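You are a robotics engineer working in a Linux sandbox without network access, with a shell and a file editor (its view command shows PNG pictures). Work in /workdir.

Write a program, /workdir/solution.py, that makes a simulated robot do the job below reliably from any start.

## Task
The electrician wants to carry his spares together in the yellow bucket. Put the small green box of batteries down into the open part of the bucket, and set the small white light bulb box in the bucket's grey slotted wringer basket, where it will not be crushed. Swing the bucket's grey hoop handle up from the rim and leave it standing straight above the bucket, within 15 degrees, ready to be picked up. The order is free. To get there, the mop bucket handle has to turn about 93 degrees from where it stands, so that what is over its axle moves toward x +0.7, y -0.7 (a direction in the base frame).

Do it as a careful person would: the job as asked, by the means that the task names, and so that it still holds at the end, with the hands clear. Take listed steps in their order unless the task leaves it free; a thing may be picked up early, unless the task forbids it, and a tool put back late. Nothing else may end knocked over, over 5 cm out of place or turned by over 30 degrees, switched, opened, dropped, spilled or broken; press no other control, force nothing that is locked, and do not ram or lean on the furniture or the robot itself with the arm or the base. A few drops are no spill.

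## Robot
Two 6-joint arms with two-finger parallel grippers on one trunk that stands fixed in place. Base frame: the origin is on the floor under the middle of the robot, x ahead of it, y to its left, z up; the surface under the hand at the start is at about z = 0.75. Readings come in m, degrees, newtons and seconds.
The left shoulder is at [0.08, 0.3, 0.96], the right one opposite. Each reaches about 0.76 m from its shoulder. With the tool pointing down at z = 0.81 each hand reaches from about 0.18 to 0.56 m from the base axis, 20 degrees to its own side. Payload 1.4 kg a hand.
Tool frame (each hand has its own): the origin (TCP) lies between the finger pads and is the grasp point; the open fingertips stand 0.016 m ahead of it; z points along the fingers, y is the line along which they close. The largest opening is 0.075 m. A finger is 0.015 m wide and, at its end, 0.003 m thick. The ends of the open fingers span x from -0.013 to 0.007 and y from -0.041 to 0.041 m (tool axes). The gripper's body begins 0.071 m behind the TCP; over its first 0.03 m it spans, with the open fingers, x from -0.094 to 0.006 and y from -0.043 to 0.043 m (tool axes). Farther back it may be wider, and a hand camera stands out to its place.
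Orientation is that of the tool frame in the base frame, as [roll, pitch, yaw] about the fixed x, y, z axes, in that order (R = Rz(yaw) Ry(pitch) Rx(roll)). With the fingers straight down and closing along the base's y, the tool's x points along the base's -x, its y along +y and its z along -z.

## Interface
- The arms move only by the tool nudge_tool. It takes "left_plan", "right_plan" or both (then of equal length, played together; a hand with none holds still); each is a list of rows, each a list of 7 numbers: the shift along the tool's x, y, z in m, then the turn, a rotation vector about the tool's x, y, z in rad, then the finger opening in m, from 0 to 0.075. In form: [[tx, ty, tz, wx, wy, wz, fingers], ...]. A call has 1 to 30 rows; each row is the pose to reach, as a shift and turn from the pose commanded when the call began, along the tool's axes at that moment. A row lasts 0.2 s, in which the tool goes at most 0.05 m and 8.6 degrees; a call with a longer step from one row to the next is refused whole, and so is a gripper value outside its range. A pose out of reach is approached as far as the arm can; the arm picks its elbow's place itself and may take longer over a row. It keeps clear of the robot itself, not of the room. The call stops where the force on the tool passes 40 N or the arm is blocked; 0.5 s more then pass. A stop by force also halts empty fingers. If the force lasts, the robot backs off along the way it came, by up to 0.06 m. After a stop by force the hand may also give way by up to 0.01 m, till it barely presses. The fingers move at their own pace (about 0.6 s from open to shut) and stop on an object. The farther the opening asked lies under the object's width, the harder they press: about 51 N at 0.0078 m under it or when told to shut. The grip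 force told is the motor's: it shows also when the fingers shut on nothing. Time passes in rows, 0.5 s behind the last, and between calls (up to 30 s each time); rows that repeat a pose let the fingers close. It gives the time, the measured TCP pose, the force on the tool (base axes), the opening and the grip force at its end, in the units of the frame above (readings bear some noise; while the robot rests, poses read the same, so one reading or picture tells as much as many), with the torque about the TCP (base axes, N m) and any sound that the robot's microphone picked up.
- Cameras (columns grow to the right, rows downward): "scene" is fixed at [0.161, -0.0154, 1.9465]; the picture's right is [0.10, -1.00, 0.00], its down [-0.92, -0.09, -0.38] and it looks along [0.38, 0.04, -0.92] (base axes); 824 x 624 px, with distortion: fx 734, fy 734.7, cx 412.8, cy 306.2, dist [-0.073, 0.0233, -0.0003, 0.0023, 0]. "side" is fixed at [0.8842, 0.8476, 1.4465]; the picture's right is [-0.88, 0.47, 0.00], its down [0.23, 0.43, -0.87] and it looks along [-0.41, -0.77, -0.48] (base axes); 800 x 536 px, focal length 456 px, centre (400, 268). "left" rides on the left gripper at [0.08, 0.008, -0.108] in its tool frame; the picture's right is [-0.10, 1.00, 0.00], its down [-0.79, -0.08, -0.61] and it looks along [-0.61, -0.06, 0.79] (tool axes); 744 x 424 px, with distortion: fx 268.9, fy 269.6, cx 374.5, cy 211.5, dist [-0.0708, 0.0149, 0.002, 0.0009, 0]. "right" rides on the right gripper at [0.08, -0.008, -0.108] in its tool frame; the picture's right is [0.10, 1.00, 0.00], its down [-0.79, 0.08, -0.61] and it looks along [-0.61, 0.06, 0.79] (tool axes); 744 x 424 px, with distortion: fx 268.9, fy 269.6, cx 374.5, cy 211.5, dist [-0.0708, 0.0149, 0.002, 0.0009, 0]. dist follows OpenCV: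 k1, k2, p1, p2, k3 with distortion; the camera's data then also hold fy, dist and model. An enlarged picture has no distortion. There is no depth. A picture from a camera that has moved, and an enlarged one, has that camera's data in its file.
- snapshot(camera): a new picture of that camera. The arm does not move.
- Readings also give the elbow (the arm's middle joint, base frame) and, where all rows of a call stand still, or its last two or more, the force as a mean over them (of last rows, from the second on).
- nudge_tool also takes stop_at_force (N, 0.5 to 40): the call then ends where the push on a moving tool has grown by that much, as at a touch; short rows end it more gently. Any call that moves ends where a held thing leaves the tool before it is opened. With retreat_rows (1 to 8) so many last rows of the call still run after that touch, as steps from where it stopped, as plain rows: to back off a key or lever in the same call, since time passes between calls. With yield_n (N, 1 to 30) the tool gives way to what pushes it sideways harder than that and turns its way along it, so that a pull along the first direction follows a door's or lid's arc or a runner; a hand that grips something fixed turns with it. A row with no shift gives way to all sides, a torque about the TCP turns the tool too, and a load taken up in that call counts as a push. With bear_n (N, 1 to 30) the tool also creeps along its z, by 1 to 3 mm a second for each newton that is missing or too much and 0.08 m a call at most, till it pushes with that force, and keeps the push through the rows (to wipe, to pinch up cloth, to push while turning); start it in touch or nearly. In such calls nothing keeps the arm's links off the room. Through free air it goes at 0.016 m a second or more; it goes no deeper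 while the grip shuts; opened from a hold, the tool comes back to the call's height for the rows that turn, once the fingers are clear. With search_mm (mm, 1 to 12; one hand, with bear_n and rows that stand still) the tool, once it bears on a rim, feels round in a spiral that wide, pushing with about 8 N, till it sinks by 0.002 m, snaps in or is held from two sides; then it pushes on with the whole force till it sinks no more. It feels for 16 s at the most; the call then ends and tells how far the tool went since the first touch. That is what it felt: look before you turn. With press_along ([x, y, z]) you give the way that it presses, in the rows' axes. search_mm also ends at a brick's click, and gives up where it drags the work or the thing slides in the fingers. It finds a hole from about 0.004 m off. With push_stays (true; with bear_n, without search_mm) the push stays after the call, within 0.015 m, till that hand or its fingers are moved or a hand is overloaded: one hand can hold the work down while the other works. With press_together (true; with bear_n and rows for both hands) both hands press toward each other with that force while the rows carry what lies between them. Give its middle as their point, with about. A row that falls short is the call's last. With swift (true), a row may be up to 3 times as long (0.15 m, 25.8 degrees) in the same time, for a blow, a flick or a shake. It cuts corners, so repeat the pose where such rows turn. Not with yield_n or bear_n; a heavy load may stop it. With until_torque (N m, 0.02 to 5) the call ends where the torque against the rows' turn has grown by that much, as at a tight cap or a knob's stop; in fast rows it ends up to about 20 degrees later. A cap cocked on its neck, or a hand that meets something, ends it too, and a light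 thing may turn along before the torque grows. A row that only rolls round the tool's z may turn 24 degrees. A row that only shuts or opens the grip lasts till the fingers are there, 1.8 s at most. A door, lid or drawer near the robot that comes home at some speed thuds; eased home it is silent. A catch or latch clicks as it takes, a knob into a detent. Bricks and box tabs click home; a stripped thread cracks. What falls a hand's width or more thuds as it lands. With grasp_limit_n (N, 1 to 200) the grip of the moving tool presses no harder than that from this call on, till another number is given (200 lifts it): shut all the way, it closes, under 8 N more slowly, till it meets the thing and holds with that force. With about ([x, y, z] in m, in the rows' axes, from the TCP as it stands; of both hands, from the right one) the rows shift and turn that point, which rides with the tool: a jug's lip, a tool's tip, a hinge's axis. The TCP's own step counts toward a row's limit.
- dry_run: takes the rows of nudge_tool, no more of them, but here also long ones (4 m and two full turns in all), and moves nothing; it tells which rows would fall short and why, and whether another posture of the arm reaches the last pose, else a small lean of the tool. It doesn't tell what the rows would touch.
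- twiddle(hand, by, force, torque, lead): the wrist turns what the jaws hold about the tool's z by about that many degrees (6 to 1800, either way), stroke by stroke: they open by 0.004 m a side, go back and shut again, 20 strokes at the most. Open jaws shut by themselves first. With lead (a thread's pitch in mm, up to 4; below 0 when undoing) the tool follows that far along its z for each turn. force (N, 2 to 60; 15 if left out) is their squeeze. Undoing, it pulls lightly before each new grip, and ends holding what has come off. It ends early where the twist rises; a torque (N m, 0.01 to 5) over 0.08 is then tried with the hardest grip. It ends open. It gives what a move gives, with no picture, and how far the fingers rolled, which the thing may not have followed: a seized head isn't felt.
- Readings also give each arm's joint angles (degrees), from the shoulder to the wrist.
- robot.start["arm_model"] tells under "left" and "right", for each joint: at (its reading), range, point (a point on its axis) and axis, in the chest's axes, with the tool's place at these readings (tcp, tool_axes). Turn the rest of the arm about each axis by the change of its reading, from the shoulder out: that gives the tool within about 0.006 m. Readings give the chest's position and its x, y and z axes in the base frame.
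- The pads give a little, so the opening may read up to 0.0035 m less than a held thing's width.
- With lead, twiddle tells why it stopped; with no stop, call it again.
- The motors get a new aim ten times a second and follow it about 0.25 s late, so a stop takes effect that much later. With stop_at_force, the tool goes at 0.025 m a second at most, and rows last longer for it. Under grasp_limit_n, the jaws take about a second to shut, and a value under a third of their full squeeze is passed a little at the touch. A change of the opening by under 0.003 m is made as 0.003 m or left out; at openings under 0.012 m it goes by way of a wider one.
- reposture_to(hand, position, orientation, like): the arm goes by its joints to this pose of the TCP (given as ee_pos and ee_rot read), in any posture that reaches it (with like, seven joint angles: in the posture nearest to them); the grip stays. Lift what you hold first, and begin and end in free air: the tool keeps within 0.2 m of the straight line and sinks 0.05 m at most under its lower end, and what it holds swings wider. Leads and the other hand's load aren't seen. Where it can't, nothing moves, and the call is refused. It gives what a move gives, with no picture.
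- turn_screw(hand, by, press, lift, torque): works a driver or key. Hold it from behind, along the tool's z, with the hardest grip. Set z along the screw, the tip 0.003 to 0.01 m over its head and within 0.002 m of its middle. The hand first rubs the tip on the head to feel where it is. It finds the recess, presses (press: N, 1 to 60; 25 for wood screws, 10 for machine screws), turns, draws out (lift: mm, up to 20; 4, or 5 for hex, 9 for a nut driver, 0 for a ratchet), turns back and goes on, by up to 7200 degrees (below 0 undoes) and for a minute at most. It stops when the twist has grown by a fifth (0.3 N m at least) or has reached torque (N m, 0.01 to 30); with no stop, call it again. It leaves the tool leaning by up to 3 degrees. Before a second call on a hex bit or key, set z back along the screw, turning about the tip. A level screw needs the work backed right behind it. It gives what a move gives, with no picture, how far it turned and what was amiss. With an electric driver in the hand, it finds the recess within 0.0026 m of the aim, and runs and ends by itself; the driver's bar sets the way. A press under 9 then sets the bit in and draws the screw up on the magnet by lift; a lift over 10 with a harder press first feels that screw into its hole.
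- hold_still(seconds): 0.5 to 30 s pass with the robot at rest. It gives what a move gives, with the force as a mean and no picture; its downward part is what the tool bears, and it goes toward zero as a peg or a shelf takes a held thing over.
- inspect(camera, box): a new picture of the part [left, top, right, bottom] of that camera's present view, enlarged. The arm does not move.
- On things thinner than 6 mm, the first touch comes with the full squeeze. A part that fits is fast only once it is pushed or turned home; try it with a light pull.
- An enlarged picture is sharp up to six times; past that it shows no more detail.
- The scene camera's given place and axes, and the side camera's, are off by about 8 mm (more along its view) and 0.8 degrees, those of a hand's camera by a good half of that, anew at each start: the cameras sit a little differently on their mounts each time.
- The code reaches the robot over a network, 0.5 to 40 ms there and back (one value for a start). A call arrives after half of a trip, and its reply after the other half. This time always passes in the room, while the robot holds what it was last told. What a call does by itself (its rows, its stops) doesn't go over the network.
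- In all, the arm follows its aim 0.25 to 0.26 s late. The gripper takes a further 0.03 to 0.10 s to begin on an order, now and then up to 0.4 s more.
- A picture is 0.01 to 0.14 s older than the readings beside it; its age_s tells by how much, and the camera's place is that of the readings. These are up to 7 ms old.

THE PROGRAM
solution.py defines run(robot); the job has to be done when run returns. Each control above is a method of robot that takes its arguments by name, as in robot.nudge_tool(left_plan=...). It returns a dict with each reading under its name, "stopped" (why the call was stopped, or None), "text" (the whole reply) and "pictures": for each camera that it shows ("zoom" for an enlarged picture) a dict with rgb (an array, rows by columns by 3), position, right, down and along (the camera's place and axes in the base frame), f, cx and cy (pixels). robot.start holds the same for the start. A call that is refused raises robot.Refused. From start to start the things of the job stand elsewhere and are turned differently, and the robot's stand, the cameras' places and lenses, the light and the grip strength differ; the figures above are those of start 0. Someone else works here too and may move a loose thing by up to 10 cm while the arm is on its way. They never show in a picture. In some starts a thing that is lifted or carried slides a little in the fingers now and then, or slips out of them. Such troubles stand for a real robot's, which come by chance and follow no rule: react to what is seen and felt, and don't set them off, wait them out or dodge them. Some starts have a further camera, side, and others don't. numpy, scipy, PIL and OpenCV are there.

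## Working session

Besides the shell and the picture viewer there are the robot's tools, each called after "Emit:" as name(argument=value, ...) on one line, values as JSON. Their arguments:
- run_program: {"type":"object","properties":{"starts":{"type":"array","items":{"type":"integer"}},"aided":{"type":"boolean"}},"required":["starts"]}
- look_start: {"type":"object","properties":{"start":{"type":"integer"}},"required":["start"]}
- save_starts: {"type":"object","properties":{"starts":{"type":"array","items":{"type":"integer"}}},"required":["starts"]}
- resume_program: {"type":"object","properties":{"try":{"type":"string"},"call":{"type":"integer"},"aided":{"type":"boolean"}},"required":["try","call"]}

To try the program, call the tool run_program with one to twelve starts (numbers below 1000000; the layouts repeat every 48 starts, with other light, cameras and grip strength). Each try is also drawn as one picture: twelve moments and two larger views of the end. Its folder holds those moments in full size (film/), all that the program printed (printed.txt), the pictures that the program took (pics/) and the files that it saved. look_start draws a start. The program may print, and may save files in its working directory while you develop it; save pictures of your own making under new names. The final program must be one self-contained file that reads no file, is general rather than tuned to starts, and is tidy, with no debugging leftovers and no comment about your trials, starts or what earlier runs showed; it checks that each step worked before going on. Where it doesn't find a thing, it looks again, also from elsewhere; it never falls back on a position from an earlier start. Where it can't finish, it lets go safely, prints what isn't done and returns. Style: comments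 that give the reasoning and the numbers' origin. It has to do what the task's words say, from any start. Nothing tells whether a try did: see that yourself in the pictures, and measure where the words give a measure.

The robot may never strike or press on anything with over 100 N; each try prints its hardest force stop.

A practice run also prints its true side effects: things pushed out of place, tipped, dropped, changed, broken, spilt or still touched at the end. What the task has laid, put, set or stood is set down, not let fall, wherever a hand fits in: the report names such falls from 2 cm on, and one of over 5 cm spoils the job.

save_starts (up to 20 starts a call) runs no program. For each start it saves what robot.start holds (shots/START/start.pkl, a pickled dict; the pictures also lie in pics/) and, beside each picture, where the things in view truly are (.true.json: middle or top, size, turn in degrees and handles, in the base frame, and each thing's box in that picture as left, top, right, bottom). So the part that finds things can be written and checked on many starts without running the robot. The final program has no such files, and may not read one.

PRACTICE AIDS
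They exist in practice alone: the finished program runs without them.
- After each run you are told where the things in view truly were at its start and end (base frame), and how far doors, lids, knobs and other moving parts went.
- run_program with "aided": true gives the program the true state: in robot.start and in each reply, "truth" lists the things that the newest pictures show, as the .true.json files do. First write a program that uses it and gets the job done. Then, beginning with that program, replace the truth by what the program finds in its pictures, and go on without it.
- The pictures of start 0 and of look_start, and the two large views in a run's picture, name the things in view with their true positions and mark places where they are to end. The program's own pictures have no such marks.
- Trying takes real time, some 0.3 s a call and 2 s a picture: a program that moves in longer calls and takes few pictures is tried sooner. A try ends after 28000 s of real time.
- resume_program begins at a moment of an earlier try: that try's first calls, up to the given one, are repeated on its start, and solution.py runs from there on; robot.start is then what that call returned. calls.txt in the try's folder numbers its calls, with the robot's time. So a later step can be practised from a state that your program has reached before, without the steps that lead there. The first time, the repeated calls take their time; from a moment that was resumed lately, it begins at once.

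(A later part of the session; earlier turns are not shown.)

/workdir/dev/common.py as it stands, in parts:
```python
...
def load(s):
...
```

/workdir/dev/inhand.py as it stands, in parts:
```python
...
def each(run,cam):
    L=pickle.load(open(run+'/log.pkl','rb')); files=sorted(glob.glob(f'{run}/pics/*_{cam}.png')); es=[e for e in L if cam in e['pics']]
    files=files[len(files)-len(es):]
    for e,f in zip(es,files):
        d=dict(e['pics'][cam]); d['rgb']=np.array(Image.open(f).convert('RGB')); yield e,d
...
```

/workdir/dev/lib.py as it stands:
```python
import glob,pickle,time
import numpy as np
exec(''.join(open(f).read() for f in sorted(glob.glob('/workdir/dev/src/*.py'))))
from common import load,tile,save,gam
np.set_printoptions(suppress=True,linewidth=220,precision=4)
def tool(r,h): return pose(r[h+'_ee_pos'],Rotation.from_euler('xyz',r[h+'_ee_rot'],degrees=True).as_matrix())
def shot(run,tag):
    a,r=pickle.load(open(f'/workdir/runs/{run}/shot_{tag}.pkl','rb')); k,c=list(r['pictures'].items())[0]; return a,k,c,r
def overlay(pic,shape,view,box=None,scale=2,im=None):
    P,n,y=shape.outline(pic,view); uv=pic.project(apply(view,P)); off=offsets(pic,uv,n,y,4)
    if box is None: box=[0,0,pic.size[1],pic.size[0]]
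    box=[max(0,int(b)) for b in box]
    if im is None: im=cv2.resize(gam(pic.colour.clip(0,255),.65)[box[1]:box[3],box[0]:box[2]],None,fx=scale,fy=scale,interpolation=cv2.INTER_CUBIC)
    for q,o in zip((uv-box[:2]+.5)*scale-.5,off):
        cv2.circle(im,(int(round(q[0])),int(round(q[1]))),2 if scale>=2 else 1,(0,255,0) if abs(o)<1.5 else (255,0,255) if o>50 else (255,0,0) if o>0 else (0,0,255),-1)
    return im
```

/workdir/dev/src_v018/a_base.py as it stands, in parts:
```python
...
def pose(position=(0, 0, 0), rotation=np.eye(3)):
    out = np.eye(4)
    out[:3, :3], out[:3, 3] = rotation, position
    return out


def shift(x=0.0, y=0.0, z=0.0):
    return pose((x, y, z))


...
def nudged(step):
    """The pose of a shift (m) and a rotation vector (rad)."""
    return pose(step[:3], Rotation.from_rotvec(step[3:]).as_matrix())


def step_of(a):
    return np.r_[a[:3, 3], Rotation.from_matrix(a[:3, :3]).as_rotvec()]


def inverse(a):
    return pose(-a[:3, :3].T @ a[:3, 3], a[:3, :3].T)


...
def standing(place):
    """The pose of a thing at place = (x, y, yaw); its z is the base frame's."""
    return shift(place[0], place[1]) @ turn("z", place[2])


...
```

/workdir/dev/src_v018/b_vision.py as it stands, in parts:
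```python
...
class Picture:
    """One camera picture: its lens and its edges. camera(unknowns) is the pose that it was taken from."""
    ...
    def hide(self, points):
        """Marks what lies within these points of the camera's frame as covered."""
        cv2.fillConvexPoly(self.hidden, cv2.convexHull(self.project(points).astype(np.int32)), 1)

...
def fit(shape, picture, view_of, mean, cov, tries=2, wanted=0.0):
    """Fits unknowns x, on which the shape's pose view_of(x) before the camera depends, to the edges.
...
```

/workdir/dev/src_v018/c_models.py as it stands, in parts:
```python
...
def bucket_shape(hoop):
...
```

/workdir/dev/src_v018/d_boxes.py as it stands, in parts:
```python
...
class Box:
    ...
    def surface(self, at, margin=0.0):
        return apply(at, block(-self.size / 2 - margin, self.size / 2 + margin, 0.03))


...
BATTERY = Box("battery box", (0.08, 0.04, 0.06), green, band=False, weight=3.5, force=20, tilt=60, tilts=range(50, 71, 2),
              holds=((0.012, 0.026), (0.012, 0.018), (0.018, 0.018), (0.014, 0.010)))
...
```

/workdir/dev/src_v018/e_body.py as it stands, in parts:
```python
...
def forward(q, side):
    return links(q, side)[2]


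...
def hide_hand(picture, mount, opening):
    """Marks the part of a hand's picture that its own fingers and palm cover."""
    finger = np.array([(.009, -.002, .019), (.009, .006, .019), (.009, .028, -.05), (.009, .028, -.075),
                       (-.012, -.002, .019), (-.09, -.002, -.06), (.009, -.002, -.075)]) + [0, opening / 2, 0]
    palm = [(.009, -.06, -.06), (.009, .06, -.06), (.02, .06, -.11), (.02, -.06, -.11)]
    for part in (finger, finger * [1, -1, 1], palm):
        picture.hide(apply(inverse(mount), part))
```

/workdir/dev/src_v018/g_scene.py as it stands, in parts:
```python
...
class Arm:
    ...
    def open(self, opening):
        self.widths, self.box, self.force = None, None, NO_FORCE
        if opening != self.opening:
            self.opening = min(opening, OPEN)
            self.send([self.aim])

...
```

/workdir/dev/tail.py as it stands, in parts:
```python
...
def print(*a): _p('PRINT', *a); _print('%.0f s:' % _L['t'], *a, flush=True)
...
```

```bash
cd /workdir/dev; cat > l82d.py <<'E'
from lib import *
for run,lo,hi in (('018_start82',84,96),('018_start82',107,112),('018_start66',73,77),('018_start66',90,93)):
  L=pickle.load(open('../runs/%s/log.pkl'%run,'rb'))
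  for e,n in zip(L,L[1:]):
    if lo<=e['n']<=hi and e['name']=='nudge_tool':
        r=e['reply']; q=np.delete(r['left_joint angles'],2); T=forward(q,1); J=[]
        for k in range(6):
            U=forward(q+np.degrees(1e-5)*np.eye(6)[k],1); J.append(np.r_[(U-T)[:3,3],Rotation.from_matrix(U[:3,:3]@T[:3,:3].T).as_rotvec()]/1e-5)
        J=np.array(J); tau=J@np.r_[r['left_wrist_force'],r['left_moment']]; a=n['arms']['left']
        c=(T@a['load'])[:3,3]-T[:3,3]; W=np.array([0,0,-3.5]); tl=J@np.r_[W,np.cross(c,W)]
        print(e['n'],q,'tau-load',(tau-tl).round(2),'aim-read',(a['aim']-q).round(1))
  print()
E
python l82d.py; python - <<'E'
import pickle,numpy as np,glob
for run in sorted(glob.glob('/workdir/runs/018_*')):
    L=pickle.load(open(run+'/log.pkl','rb')); m=L[-1]['mean']
    qs=[(np.delete(e['reply']['left_joint angles'],2),n['arms']['left']) for e,n in zip(L,L[1:]) if e['name']=='nudge_tool' and n['arms'] and n['arms']['left']['box']]
    qs=[(q,a) for q,a in qs if q[4]<68 and q[3]>65]
    print(run[-3:],m[3:6].round(1),' '.join('(%.1f %.1f d%.1f)'%(q[3]+m[3],q[4]+m[4],(a['aim']-q-a['lead'])[3]) for q,a in qs))
E
```

```text
84 [11.6 38.9 33.5 72.3 78.6 35.4] tau-load [ 0.37  0.8   1.36  1.36 -0.06 -0.18] aim-read [ 0.3 -0.2 -1.9 -0.4 -0.7  0.3]
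85 [11.7 38.2 30.8 73.1 78.9 35.2] tau-load [-0.58 -2.68 -3.53 -3.27  0.05  0.34] aim-read [ 0.2 -1.1 -0.2 -1.4 -0.3 -0.1]
87 [13.  44.7 32.  74.9 76.8 37.1] tau-load [ 0.9   1.28  2.58  2.82 -0.14 -0.4 ] aim-read [ 0.2  0.3 -2.1  0.1 -0.7  0.3]
89 [16.  53.2 27.7 76.  72.9 38.8] tau-load [-0.33 -2.27 -2.12 -1.56 -0.16  0.15] aim-read [ 0.2 -0.6 -0.6  1.2 -1.3 -0.1]
90 [15.9 52.2 28.8 76.9 72.8 38.8] tau-load [-0.49 -2.5  -2.85 -2.45 -0.16  0.34] aim-read [-0.  -1.4 -0.9  0.3 -1.3 -0.3]
91 [15.4 61.7 27.4 74.8 61.6 41.8] tau-load [-0.55 -1.62 -1.7  -1.46 -0.06 -0.04] aim-read [-0.1 -0.7  0.   2.6 -1.6  0.6]
92 [15.7 60.7 27.9 75.4 61.8 42.1] tau-load [-0.51 -1.72 -1.94 -1.75 -0.14 -0.02] aim-read [ 0.  -1.5  0.3  2.8 -1.1  0.3]
93 [16.7 68.7 27.9 74.  60.7 77.3] tau-load [ 0.71 -0.63 -0.26 -0.16 -0.14 -0.65] aim-read [ 0.1 -0.2  0.5  7.3 -1.1  0.5]
94 [16.4 68.1 27.  74.  60.7 77.6] tau-load [ 1.35 -0.64 -0.24 -0.13 -0.25 -0.73] aim-read [-0.1 -1.4  1.4  7.3 -1.1  0.2]
95 [12.9 44.9 29.  76.4 77.3 36.9] tau-load [ 1.14  0.    1.37  2.09 -0.42 -0.15] aim-read [-0.1 -1.6  1.5 -2.1 -0.2 -0.1]
96 [11.2 34.6 29.5 69.5 78.9 35. ] tau-load [ 0.23 -0.79 -0.22  0.25 -0.15 -0.01] aim-read [-0.3 -1.9  1.  -2.6 -0.8 -0.2]

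107 [15.6 50.5 33.8 69.9 72.5 36.5] tau-load [-1.34 -2.93 -3.34 -2.66  0.07  0.32] aim-read [ 0.3 -0.8 -0.  -0.6 -0.8 -0.2]
108 [15.7 49.4 33.4 70.2 72.8 36.5] tau-load [-0.65 -0.01 -0.39 -0.57  0.22  0.04] aim-read [ 0.2 -1.4  0.3 -1.2 -0.4 -0.1]
109 [15.  58.8 33.5 71.5 60.5 46.5] tau-load [ 1.62  0.82  2.36  2.68 -0.23 -0.51] aim-read [-0.  -0.7  0.5 -0.8 -1.8  0.5]
110 [16.6 66.1 33.5 73.8 59.2 81.9] tau-load [-0.4  -1.79 -1.31 -0.58 -0.31  0.08] aim-read [ 0.2 -0.6  0.6 -0.6 -1.   0.7]
111 [17.9 68.9 33.7 67.9 75.5 84.7] tau-load [-0.75 -1.59 -1.91 -1.59 -0.    0.34] aim-read [ 0.3 -1.   0.5 -0.8 -0.3  0.1]
112 [18.  68.4 33.5 67.9 75.6 84.6] tau-load [-0.08 -0.32 -0.43 -0.42 -0.02  0.09] aim-read [ 0.2 -2.4  0.6 -0.8 -0.5 -0.5]

73 [13.7 47.  29.4 77.9 79.3 39.9] tau-load [ 0.53  0.33  1.02  1.3  -0.06 -0.21] aim-read [ 0.2 -0.7 -0.2 -1.4 -1.   0.5]
75 [16.4 52.6 29.9 77.7 74.3 40.8] tau-load [-0.26 -0.77 -0.47 -0.15  0.08  0.05] aim-read [ 0.3  0.6 -2.2  0.3 -1.  -0.1]
76 [15.9 62.3 29.9 77.8 63.4 46.4] tau-load [-1.22 -1.74 -1.92 -1.52 -0.    0.25] aim-read [-0.1 -0.4 -2.5  0.8 -1.8  0.1]
77 [16.1 60.9 26.2 80.2 63.2 45.9] tau-load [-0.14 -1.11 -0.66 -0.15 -0.17  0.15] aim-read [ 0.1 -0.9  1.1 -0.8 -1.8  0. ]

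90 [16.2 60.6 29.4 77.6 63.5 46.5] tau-load [ 0.59 -1.3  -0.36  0.44 -0.35 -0.01] aim-read [-0.2 -0.7  1.3 -1.4 -1.8  0.7]
91 [16.3 59.6 32.4 76.4 63.3 46.8] tau-load [-1.31 -1.51 -2.11 -1.9  -0.    0.29] aim-read [ 0.2 -1.4 -0.8 -0.2 -0.7  0.4]
92 [17.1 67.7 31.7 78.5 61.1 81.2] tau-load [-0.8  -1.87 -1.37 -0.59 -0.31  0.11] aim-read [ 0.4  0.3 -0.9  0.3 -0.8  0.6]
93 [18.6 70.2 32.2 73.7 75.  84.8] tau-load [ 1.22  1.11  2.62  2.98 -0.28 -0.58] aim-read [ 0.2  0.5 -1.5  0.2  0.6  0.2]

t51 [0.8 3.6 1.2] (77.2 64.0 d-0.4) (77.3 63.9 d0.1)
t55 [-0.4 -0.   0.4] (73.8 64.9 d0.4) (75.8 65.9 d-0.5)
t58 [-1.6  1.4  1.7] (77.1 65.1 d-0.0) (77.0 63.9 d-0.4)
t59 [-3.4 -0.4 -1.7] 
t66 [0.7 0.9 1.1] (78.5 64.3 d0.4) (80.9 64.1 d-0.4) (78.3 64.4 d-1.0) (77.1 64.2 d0.2) (79.2 62.0 d0.7)
t70 [ 1.8  1.6 -2.8] (74.9 65.1 d0.4) (74.4 63.3 d0.2)
t74 [-1.9  0.4  0.8] (76.5 65.4 d0.3) (76.5 63.5 d-0.1)
t76 [-1.8 -0.4  3.5] (76.9 62.8 d0.3) (78.1 62.9 d-0.4) (78.8 62.9 d-0.3)
t81 [ 1.1 -1.3  1.1] (76.0 63.2 d-1.0) (79.7 60.6 d0.7) (78.7 60.6 d0.9)
t82 [3.5 2.3 2.4] (78.3 63.9 d2.2) (78.9 64.1 d2.4) (77.5 63.0 d6.9) (77.5 63.0 d7.7) (75.0 62.8 d-0.7) (77.3 61.5 d-0.2)
t86 [-2.9  0.1 -1.2] (79.3 63.4 d-0.5) (80.4 60.9 d-0.4)
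t89 [-0.6 -2.2 -2.3] (76.1 64.3 d-0.3) (77.1 63.4 d-0.9)
```

```bash
cd /workdir/dev; cat > offs.py <<'E'
from inhand import *
import sys
res={}
for s in sys.argv[1:]:
    run='../runs/018_start'+s; obs=[]
    L=pickle.load(open(run+'/log.pkl','rb')); nxt={e['n']:n for e,n in zip(L,L[1:])}
    for e,d in each(run,'left'):
        n=nxt.get(e['n'])
        if n is None or np.allclose(n['mean'],e['mean']): continue
        T={x['name']:x for x in e['reply']['truth'] if not('top' in x and x['name']=='mop bucket')}
        if 'mop bucket' not in T: continue
        a=e['arms']['left']; m=n['mean']; P=Picture(d); hide_hand(P,a['mount'],a['width'])
        if a['box']: P.hide(BATTERY.surface(inverse(a['mount'])@a['load'],0.002))
        v0=inverse(forward(a['read']+m[:6],1)@a['mount'])@standing(m[18:21])
        sh,x,c=fit(bucket_shape(93.),P,lambda x: v0@nudged(x)@np.eye(4),np.zeros(6),np.diag([.01]*3+[.01]*3)**2,tries=1)
        tb=T['mop bucket']
        if sh>0.7 and (T.get('mop bucket handle') or {}).get('now',93)>90: obs.append((a['read'],a['mount'],v0@nudged(x),standing((*tb['centre'][:2],tb['yaw']+180))))
    res[s]=obs; print(s,len(obs),flush=True)
pickle.dump(res,open('/tmp/offs_%s.pkl'%sys.argv[1],'wb'))
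E
export OMP_NUM_THREADS=1; (python offs.py 82 59 86 66 55 76 & python offs.py 58 81 70 89 51 74; wait) | tr '\n' ' '
```

```text
58 9 82 11 59 5 81 7 86 11 70 10 66 10 89 11 55 8 51 10 76 9 74 12 
```

```bash
cd /workdir/dev; cat > offs2.py <<'E'
from lib import *
from scipy.optimize import least_squares
D={}; [D.update(pickle.load(open(f,'rb'))) for f in glob.glob('/tmp/offs_*.pkl')]
def resid(x,obs,extra):
    out=[]
    for read,mount,v,B in obs:
        base=pose(x[6:9]*1e-3) if 'b' in extra else np.eye(4); tl=pose(x[9:12]*1e-3) if 't' in extra else np.eye(4)
        cam=base@forward(read+x[:6],1)@tl@mount@nudged(np.r_[0,0,0,np.radians(x[12:15])])
        E=inverse(B@shift(z=1.0))@cam@v@shift(z=1.0); s=step_of(E); out+=list(s[:3]/0.0015)+list(s[3:]/np.array([.006,.006,.012]))
    return np.r_[out,x[:6]/4,x[6:12]/8,x[12:]/0.25]
for extra in ('','b','t','bt'):
    print('model',extra)
    for s,obs in sorted(D.items()):
        r=least_squares(resid,np.zeros(15),args=(obs,extra)); x=r.x; n=len(obs)*6
        q=np.array([0,77,45,-2,90,0.]); d=((pose(x[6:9]*1e-3)@forward(q+x[:6],1)@pose(x[9:12]*1e-3)-forward(q,1))[:3,3]*1e3).round()
        print(s,'rms %.2f'%np.sqrt((r.fun[:n]**2).mean()),x[:6].round(1),x[6:9].round() if 'b' in extra else '',x[9:12].round() if 't' in extra else '',x[12:].round(1),'tcp',d)
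E
OMP_NUM_THREADS=1 python offs2.py
```

```text
model 
51 rms 0.94 [ 0.9  0.5 -0.7  1.3  3.8  1.1]   [ 0.1 -0.2 -0.1] tcp [-2. -1. -5.]
55 rms 0.80 [-0.2 -0.9  1.3 -0.3  0.1  0.1]   [ 0.  -0.3 -0.2] tcp [-2.  3.  2.]
58 rms 1.18 [ 0.5 -2.   2.4 -1.5  1.6  1.6]   [-0.1 -0.4 -0.2] tcp [ 0. -3. 10.]
59 rms 1.52 [ 0.6 -3.4  4.2 -3.3  0.  -1.7]   [-0.5 -0.6 -0.3] tcp [ 2. -6. 20.]
66 rms 0.80 [-0.1  0.2  0.1  1.   0.8  1. ]   [ 0.2 -0.2 -0. ] tcp [-4.  3. -6.]
70 rms 0.94 [ 0.3  1.3 -1.   2.1  1.5 -2.4]   [ 0.1 -0.1  0.2] tcp [ -6.   3. -14.]
74 rms 1.06 [ 0.3 -2.3  3.2 -2.5  0.7  1. ]   [ 0.  -0.4 -0.1] tcp [ 0. -3. 11.]
76 rms 1.25 [-0.2 -2.7  3.5 -2.2 -0.2  3.2]   [-0.1 -0.4 -0.2] tcp [-1. -1. 13.]
81 rms 0.69 [-0.9  0.1  0.5  1.5 -1.7  0.6]   [-0.  -0.3 -0.2] tcp [ -7.   5. -10.]
82 rms 1.87 [ 0.2  2.9 -3.4  4.2  2.7  2.6]   [0.4 0.  0. ] tcp [ -7.   4. -23.]
86 rms 1.42 [ 0.3 -2.8  3.6 -2.9  0.2 -1.7]   [-0.3 -0.4 -0.4] tcp [ 1. -2. 17.]
89 rms 0.87 [-0.5 -1.3  2.  -0.9 -1.7 -1.8]   [ 0.  -0.3 -0. ] tcp [-2.  3.  4.]
model b
51 rms 0.84 [1.  0.3 0.1 1.1 3.8 0.9] [3. 0. 3.]  [ 0.  -0.2 -0.3] tcp [-2. -2. -4.]
55 rms 0.74 [ 0.1 -0.   0.5 -0.4  0.2  0.3] [-2.  4.  2.]  [ 0.1 -0.2 -0.2] tcp [-3.  3.  0.]
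58 rms 0.87 [ 0.7  0.1  0.2 -1.6  1.6  1.9] [-8.  6.  2.]  [ 0.1 -0.2 -0. ] tcp [-5. -0.  6.]
59 rms 0.56 [ 0.1  0.3 -0.5 -3.2 -0.2 -1.5] [-19.   4.   0.]  [-0.1 -0.3 -0.1] tcp [-9.  3. 11.]
66 rms 0.70 [0.4 0.1 0.4 0.9 1.  1. ] [3. 5. 2.]  [ 0.1 -0.2 -0.1] tcp [-2.  2. -6.]
70 rms 0.78 [ 0.4  0.1  0.5  2.   1.6 -2.7] [ 6. -2.  0.]  [ 0.1 -0.1 -0. ] tcp [ -2.  -0. -11.]
74 rms 0.80 [-0.  -0.4  1.4 -2.6  0.6  1. ] [-10.   0.   4.]  [ 0.1 -0.1 -0. ] tcp [-8.  2.  7.]
76 rms 0.83 [ 0.1 -0.2  0.9 -2.3 -0.2  3.5] [-10.   7.   4.]  [ 0.1 -0.2 -0. ] tcp [-6.  2.  7.]
81 rms 0.57 [-0.2  0.4  0.4  1.4 -1.5  0.8] [2. 6. 2.]  [-0.  -0.3 -0.2] tcp [ -5.   4. -10.]
82 rms 1.79 [ 0.5  1.8 -1.9  4.2  2.8  2.3] [ 7.  1. -0.]  [ 0.3 -0.1 -0.2] tcp [ -3.   1. -21.]
86 rms 0.80 [ 0.6  0.1  0.3 -3.1  0.2 -1.1] [-12.   7.   4.]  [-0.  -0.2 -0.1] tcp [-5.  2. 11.]
89 rms 0.79 [-0.8 -0.4  1.2 -1.  -1.8 -1.9] [-5. -1.  3.]  [ 0.  -0.2 -0. ] tcp [-6.  5.  2.]
model t
51 rms 0.90 [ 0.9  0.3 -0.3  1.2  3.8  1. ]  [-2. -0.  0.] [ 0.2 -0.2 -0.2] tcp [-2. -1. -3.]
55 rms 0.73 [-0.2 -0.7  1.2 -0.4  0.2  0.2]  [-1.  0. -2.] [ 0.2 -0.3 -0.2] tcp [-3.  3.  2.]
58 rms 0.99 [ 0.6 -1.2  1.7 -1.6  1.8  1.7]  [ 1. -0. -5.] [ 0.1 -0.3 -0.2] tcp [-3. -3.  9.]
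59 rms 1.06 [ 0.5 -0.4  0.8 -3.3  0.2 -1.6]  [  7.  -2. -13.] [-0.2 -0.4 -0.3] tcp [-8. -6.  9.]
66 rms 0.73 [-0.1 -0.1  0.6  0.9  0.9  0.8]  [-2. -0.  1.] [ 0.2 -0.2 -0.1] tcp [-3.  3. -4.]
70 rms 0.86 [ 0.3  0.9 -0.5  2.   1.4 -2.7]  [-2. -1.  1.] [0.2 0.  0. ] tcp [ -4.   2. -12.]
74 rms 0.89 [ 0.4 -1.4  2.4 -2.5  0.8  1. ]  [ 1. -1. -5.] [ 0.2 -0.2 -0.1] tcp [-3. -4.  9.]
76 rms 1.03 [-0.1 -1.8  2.7 -2.3 -0.   3.3]  [ 1. -0. -5.] [ 0.1 -0.3 -0.3] tcp [-4. -1. 11.]
81 rms 0.57 [-0.7 -0.2  1.   1.4 -1.5  0.6]  [-3.  0.  0.] [ 0.1 -0.3 -0.2] tcp [-6.  4. -7.]
82 rms 1.80 [ 0.2  1.7 -1.9  4.2  2.6  2.3]  [-3. -0.  6.] [ 0.3 -0.1 -0.1] tcp [ -3.   4. -20.]
86 rms 1.21 [ 0.4 -1.8  2.5 -3.1  0.5 -1.3]  [ 2.  1. -5.] [-0.1 -0.5 -0.3] tcp [-3. -2. 14.]
89 rms 0.77 [-0.5 -0.8  1.5 -1.  -1.7 -1.9]  [ 0. -1. -3.] [ 0.1 -0.1 -0.1] tcp [-4.  2.  3.]
model bt
51 rms 0.83 [1.  0.3 0.1 1.1 3.9 0.9] [ 3. -0.  3.] [-0.  1. -0.] [ 0.1 -0.3 -0.2] tcp [-2. -1. -4.]
55 rms 0.71 [ 0.1 -0.3  0.8 -0.4  0.2  0.2] [-1.  3.  1.] [-1. -0. -1.] [ 0.2 -0.2 -0.2] tcp [-3.  2.  1.]
58 rms 0.82 [ 0.8 -0.3  0.4 -1.6  1.7  1.8] [-6.  5. -0.] [-1. -1. -2.] [ 0.2 -0.1 -0.1] tcp [-4. -2.  7.]
59 rms 0.52 [ 0.2 -0.4  0.1 -3.2 -0.1 -1.5] [-15.   3.  -4.] [-1. -3. -2.] [ 0.1 -0.1 -0.1] tcp [-7. -1. 13.]
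66 rms 0.69 [ 0.4 -0.   0.5  0.9  1.   0.9] [3. 4. 1.] [-1. -0.  0.] [ 0.2 -0.1 -0.1] tcp [-1.  2. -5.]
70 rms 0.75 [ 0.4 -0.   0.5  2.1  1.6 -2.7] [ 6. -2. -2.] [-1. -1. -1.] [ 0.2 -0.1 -0. ] tcp [ -2.  -1. -10.]
74 rms 0.76 [-0.  -0.5  1.4 -2.5  0.6  0.9] [-9. -0.  2.] [-1. -1. -2.] [ 0.2 -0.1 -0.1] tcp [-7.  0.  8.]
76 rms 0.80 [ 0.1 -0.5  1.1 -2.3 -0.1  3.4] [-8.  6.  1.] [-1. -1. -2.] [ 0.2 -0.1 -0.1] tcp [-6.  0.  8.]
81 rms 0.49 [-0.2 -0.3  0.9  1.5 -1.4  0.8] [ 2.  5. -2.] [-3. -1.  0.] [ 0.2 -0.2 -0.2] tcp [-3.  2. -7.]
82 rms 1.77 [ 0.4  1.5 -1.3  4.1  2.7  2.3] [5. 1. 2.] [-1.  1.  4.] [ 0.1 -0.2 -0.2] tcp [ -3.   3. -20.]
86 rms 0.78 [ 0.6 -0.   0.3 -3.1  0.2 -1.2] [-11.   7.   2.] [-0. -0. -1.] [ 0.1 -0.1 -0.1] tcp [-5.  1. 11.]
89 rms 0.74 [-0.8 -0.5  1.1 -1.  -1.8 -1.9] [-4. -1.  0.] [-1. -1. -2.] [ 0.2 -0.1 -0.1] tcp [-6.  4.  3.]
```

```bash
cd /workdir/dev; cat > offs3.py <<'E'
exec(open('offs2.py').read().split("for extra in")[0])
for s in ('82','66','86'):
    obs=D[s]; r=least_squares(resid,np.zeros(15),args=(obs,'b'),loss='soft_l1'); print(s,r.x.round(1))
    for o,f in zip(obs,r.fun[:6*len(obs)].reshape(-1,6)): print('  ',o[0].round(),(f*np.array([1.5,1.5,1.5,.34,.34,.69])).round(1))
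E
OMP_NUM_THREADS=1 python offs3.py
```

```text
82 [ 0.4  1.4 -1.4  4.1  2.7  2.4  8.3  0.4  0.3 -0.   0.  -0.   0.2 -0.1 -0.1]
   [ 43.  33.  34.  68. 115.  24.] [-0.9  0.3 -1.3  0.1  0.4  0.5]
   [29. 16. 60. 51. 88. -1.] [1.5 0.1 1.  0.1 0.1 0.4]
   [10. 31. 38. 65. 58. 29.] [ 1.1  1.7 -1.   0.2  0.1 -0. ]
   [12. 44. 48. 17. 80. -5.] [-1.6  0.6 -0.8  0.  -0.3  1.7]
   [11. 34. 30. 67. 78. 35.] [-0.4  1.8  1.6 -0.1  0.4 -0.2]
   [12. 38. 31. 73. 79. 35.] [ 0.5  0.1 -2.4  0.5 -0.  -0.2]
   [11. 35. 30. 67. 79. 35.] [-5.3 -4.6 17.6 -1.2  0.9 -0.8]
   [12. 39. 33. 68. 78. 35.] [-1.3  0.6  0.6 -0.6 -0.  -0.3]
   [13. 44. 33. 69. 77. 37.] [ 0.5 -1.4  1.  -0.3 -0.2 -0.8]
   [  6.  18. 141. -71.  52.  86.] [ 1.2 -1.8 -1.1  0.9  0.2  0.1]
   [  9.  23. 134. -68.  55.  86.] [-1.6  1.6 -0.2 -0.  -0.2  0.6]
66 [ 0.3  0.2  0.4  0.9  0.9  1.   2.8  4.6  2.3 -0.  -0.  -0.   0.1 -0.2 -0.1]
   [ 43.  32.  36.  68. 116.  24.] [ 1.4 -0.2  0.2  0.   0.5 -0.1]
   [29. 18. 58. 53. 89. -0.] [ 2.2 -0.   0.8 -0.2  0.1 -0.1]
   [10. 34. 35. 68. 59. 31.] [ 2.7  1.   0.6 -0.2 -0.  -0.5]
   [11. 45. 49. 14. 77. -5.] [-2.4  2.6 -0.3  0.1 -0.2  0.2]
   [11. 34. 31. 69. 80. 37.] [-0.1  0.4 -0.  -0.1  0.4 -0.2]
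   [12. 40. 31. 75. 81. 38.] [-0.4  0.2 -0.6  0.4 -0.1 -0.2]
   [11. 34. 33. 69. 80. 37.] [-0.4  0.5 -0.5  0.1  0.3 -0.1]
   [12. 41. 31. 75. 81. 38.] [-0.9  0.3 -1.2 -0.2 -0.3  0. ]
   [  4.  22. 135. -66.  48.  87.] [-0.3 -0.5  0.1  0.5  0.1  0.4]
   [  8.  27. 127. -63.  52.  87.] [-0.4 -0.5  0.8  0.4  0.1  0.8]
86 [  0.6   0.2   0.2  -3.    0.1  -1.1 -12.2   7.8   3.7  -0.   -0.    0.   -0.   -0.1  -0. ]
   [ 46.  29.  31.  80. 113.  25.] [ 1.5 -0.4 -0.1  0.   0.8 -0.1]
   [31. 17. 53. 69. 89.  1.] [ 2.  -0.3 -0.2  0.   0.5 -0.4]
   [10. 19. 58. 65. 58. 30.] [ 2.5 -0.3 -0.7 -0.1 -0.1 -0.4]
   [11. 45. 42. 36. 73. -8.] [-1.9  0.9 -0.8 -0.  -0.4 -1.4]
   [12. 44. 43. 35. 74. -7.] [-0.8  1.4  0.1 -0.1 -0.4 -0.7]
   [16. 34. 31. 76. 80. 38.] [-0.2  1.1  0.5 -0.1  0.6  0.6]
   [18. 39. 33. 82. 80. 40.] [-0.5 -0.  -0.7 -0.3  0.   0. ]
   [20. 44. 34. 84. 79. 43.] [ 0.1 -0.2 -0.1 -0.  -0.2  0.4]
   [ 41.  14.  81.  62. 148.  62.] [ 1.2 -0.1  0.8  0.5  0.1  0.4]
   [  3.  16. 146. -67.  47.  90.] [-0.5 -1.3  0.5  0.6  0.2  0.4]
   [  8.  21. 138. -64.  51.  90.] [-0.8 -0.9  0.6  0.5  0.2  0.6]
```

```bash
cd /workdir/dev; wc -l src/*.py; cat build.sh; cat src/a_base.py
```

```text
   92 src/a_base.py
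  278 src/b_vision.py
  112 src/c_models.py
  172 src/d_boxes.py
  145 src/e_body.py
  312 src/f_plan.py
  264 src/g_scene.py
  388 src/h_job.py
 1763 total
#!/bin/bash
# build.sh dev LIMIT | final
cd /workdir/dev
cat src/*.py > ../solution.py
if [ "$1" = dev ]; then sed "s/LIMIT/$2/" tail.py >> ../solution.py; fi
python -m py_compile ../solution.py && wc -l ../solution.py; python -m pyflakes ../solution.py 2>/dev/null | head
from itertools import chain, islice, permutations, product

import cv2
import numpy as np
from scipy.linalg import block_diag
from scipy.optimize import minimize
from scipy.spatial import cKDTree
from scipy.spatial.transform import Rotation

# ---------------------------------------------------------------- geometry
# Poses are 4x4 matrices; lengths are in m and angles in degrees.

UP = np.array([0.0, 0.0, 1.0])
TABLE = 0.75  # height of the table top, as the task gives it
OPEN = 0.075  # the gripper's largest opening


def pose(position=(0, 0, 0), rotation=np.eye(3)):
    out = np.eye(4)
    out[:3, :3], out[:3, 3] = rotation, position
    return out


def shift(x=0.0, y=0.0, z=0.0):
    return pose((x, y, z))


def turn(axis, degrees):
    """A turn about an axis; an array of angles gives an array of turns."""
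    i, j = {"x": (1, 2), "y": (2, 0), "z": (0, 1)}[axis]
    c, s = np.cos(np.radians(degrees)), np.sin(np.radians(degrees))
    out = np.eye(4) + np.zeros(np.shape(degrees) + (4, 4))
    out[..., i, i], out[..., i, j], out[..., j, i], out[..., j, j] = c, -s, s, c
    return out


def nudged(step):
    """The pose of a shift (m) and a rotation vector (rad)."""
    return pose(step[:3], Rotation.from_rotvec(step[3:]).as_matrix())


def step_of(a):
    return np.r_[a[:3, 3], Rotation.from_matrix(a[:3, :3]).as_rotvec()]


def inverse(a):
    return pose(-a[:3, :3].T @ a[:3, 3], a[:3, :3].T)


def apply(a, points):
    """Points moved by a pose, or by each of an array of poses."""
    return np.asarray(points) @ np.swapaxes(a[..., :3, :3], -1, -2) + (a[:3, 3] if a.ndim == 2 else a[..., None, :3, 3])


def unit(v):
    return v / (np.linalg.norm(v, axis=-1, keepdims=True) + 1e-12)


def heading(v):
    return np.degrees(np.arctan2(v[1], v[0]))


def wrap(degrees, period=360):
    return (degrees + period / 2) % period - period / 2


def standing(place):
    """The pose of a thing at place = (x, y, yaw); its z is the base frame's."""
    return shift(place[0], place[1]) @ turn("z", place[2])


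def pointing(position, azimuth, tilt, roll=0.0):
    """A tool pose whose fingers lean by tilt from straight down toward azimuth.

    With no roll they close horizontally, and the hand's camera is on their lower side.
    """
    return pose(position) @ turn("z", azimuth) @ turn("y", 180 - tilt) @ turn("z", roll)


def apart(a, b):
    """The distance and the angle between two poses."""
    cosine = ((a[:3, :3] * b[:3, :3]).sum() - 1) / 2
    return np.linalg.norm(a[:3, 3] - b[:3, 3]), np.degrees(np.arccos(np.clip(cosine, -1, 1)))


def ramp(x, low, high):
    return np.clip((x - low) / (high - low), 0, 1)


def cheapest(options):
    """The second of the pair (cost, thing) whose cost is least, or None."""
    return min(options, key=lambda option: option[0], default=(0, None))[1]
```

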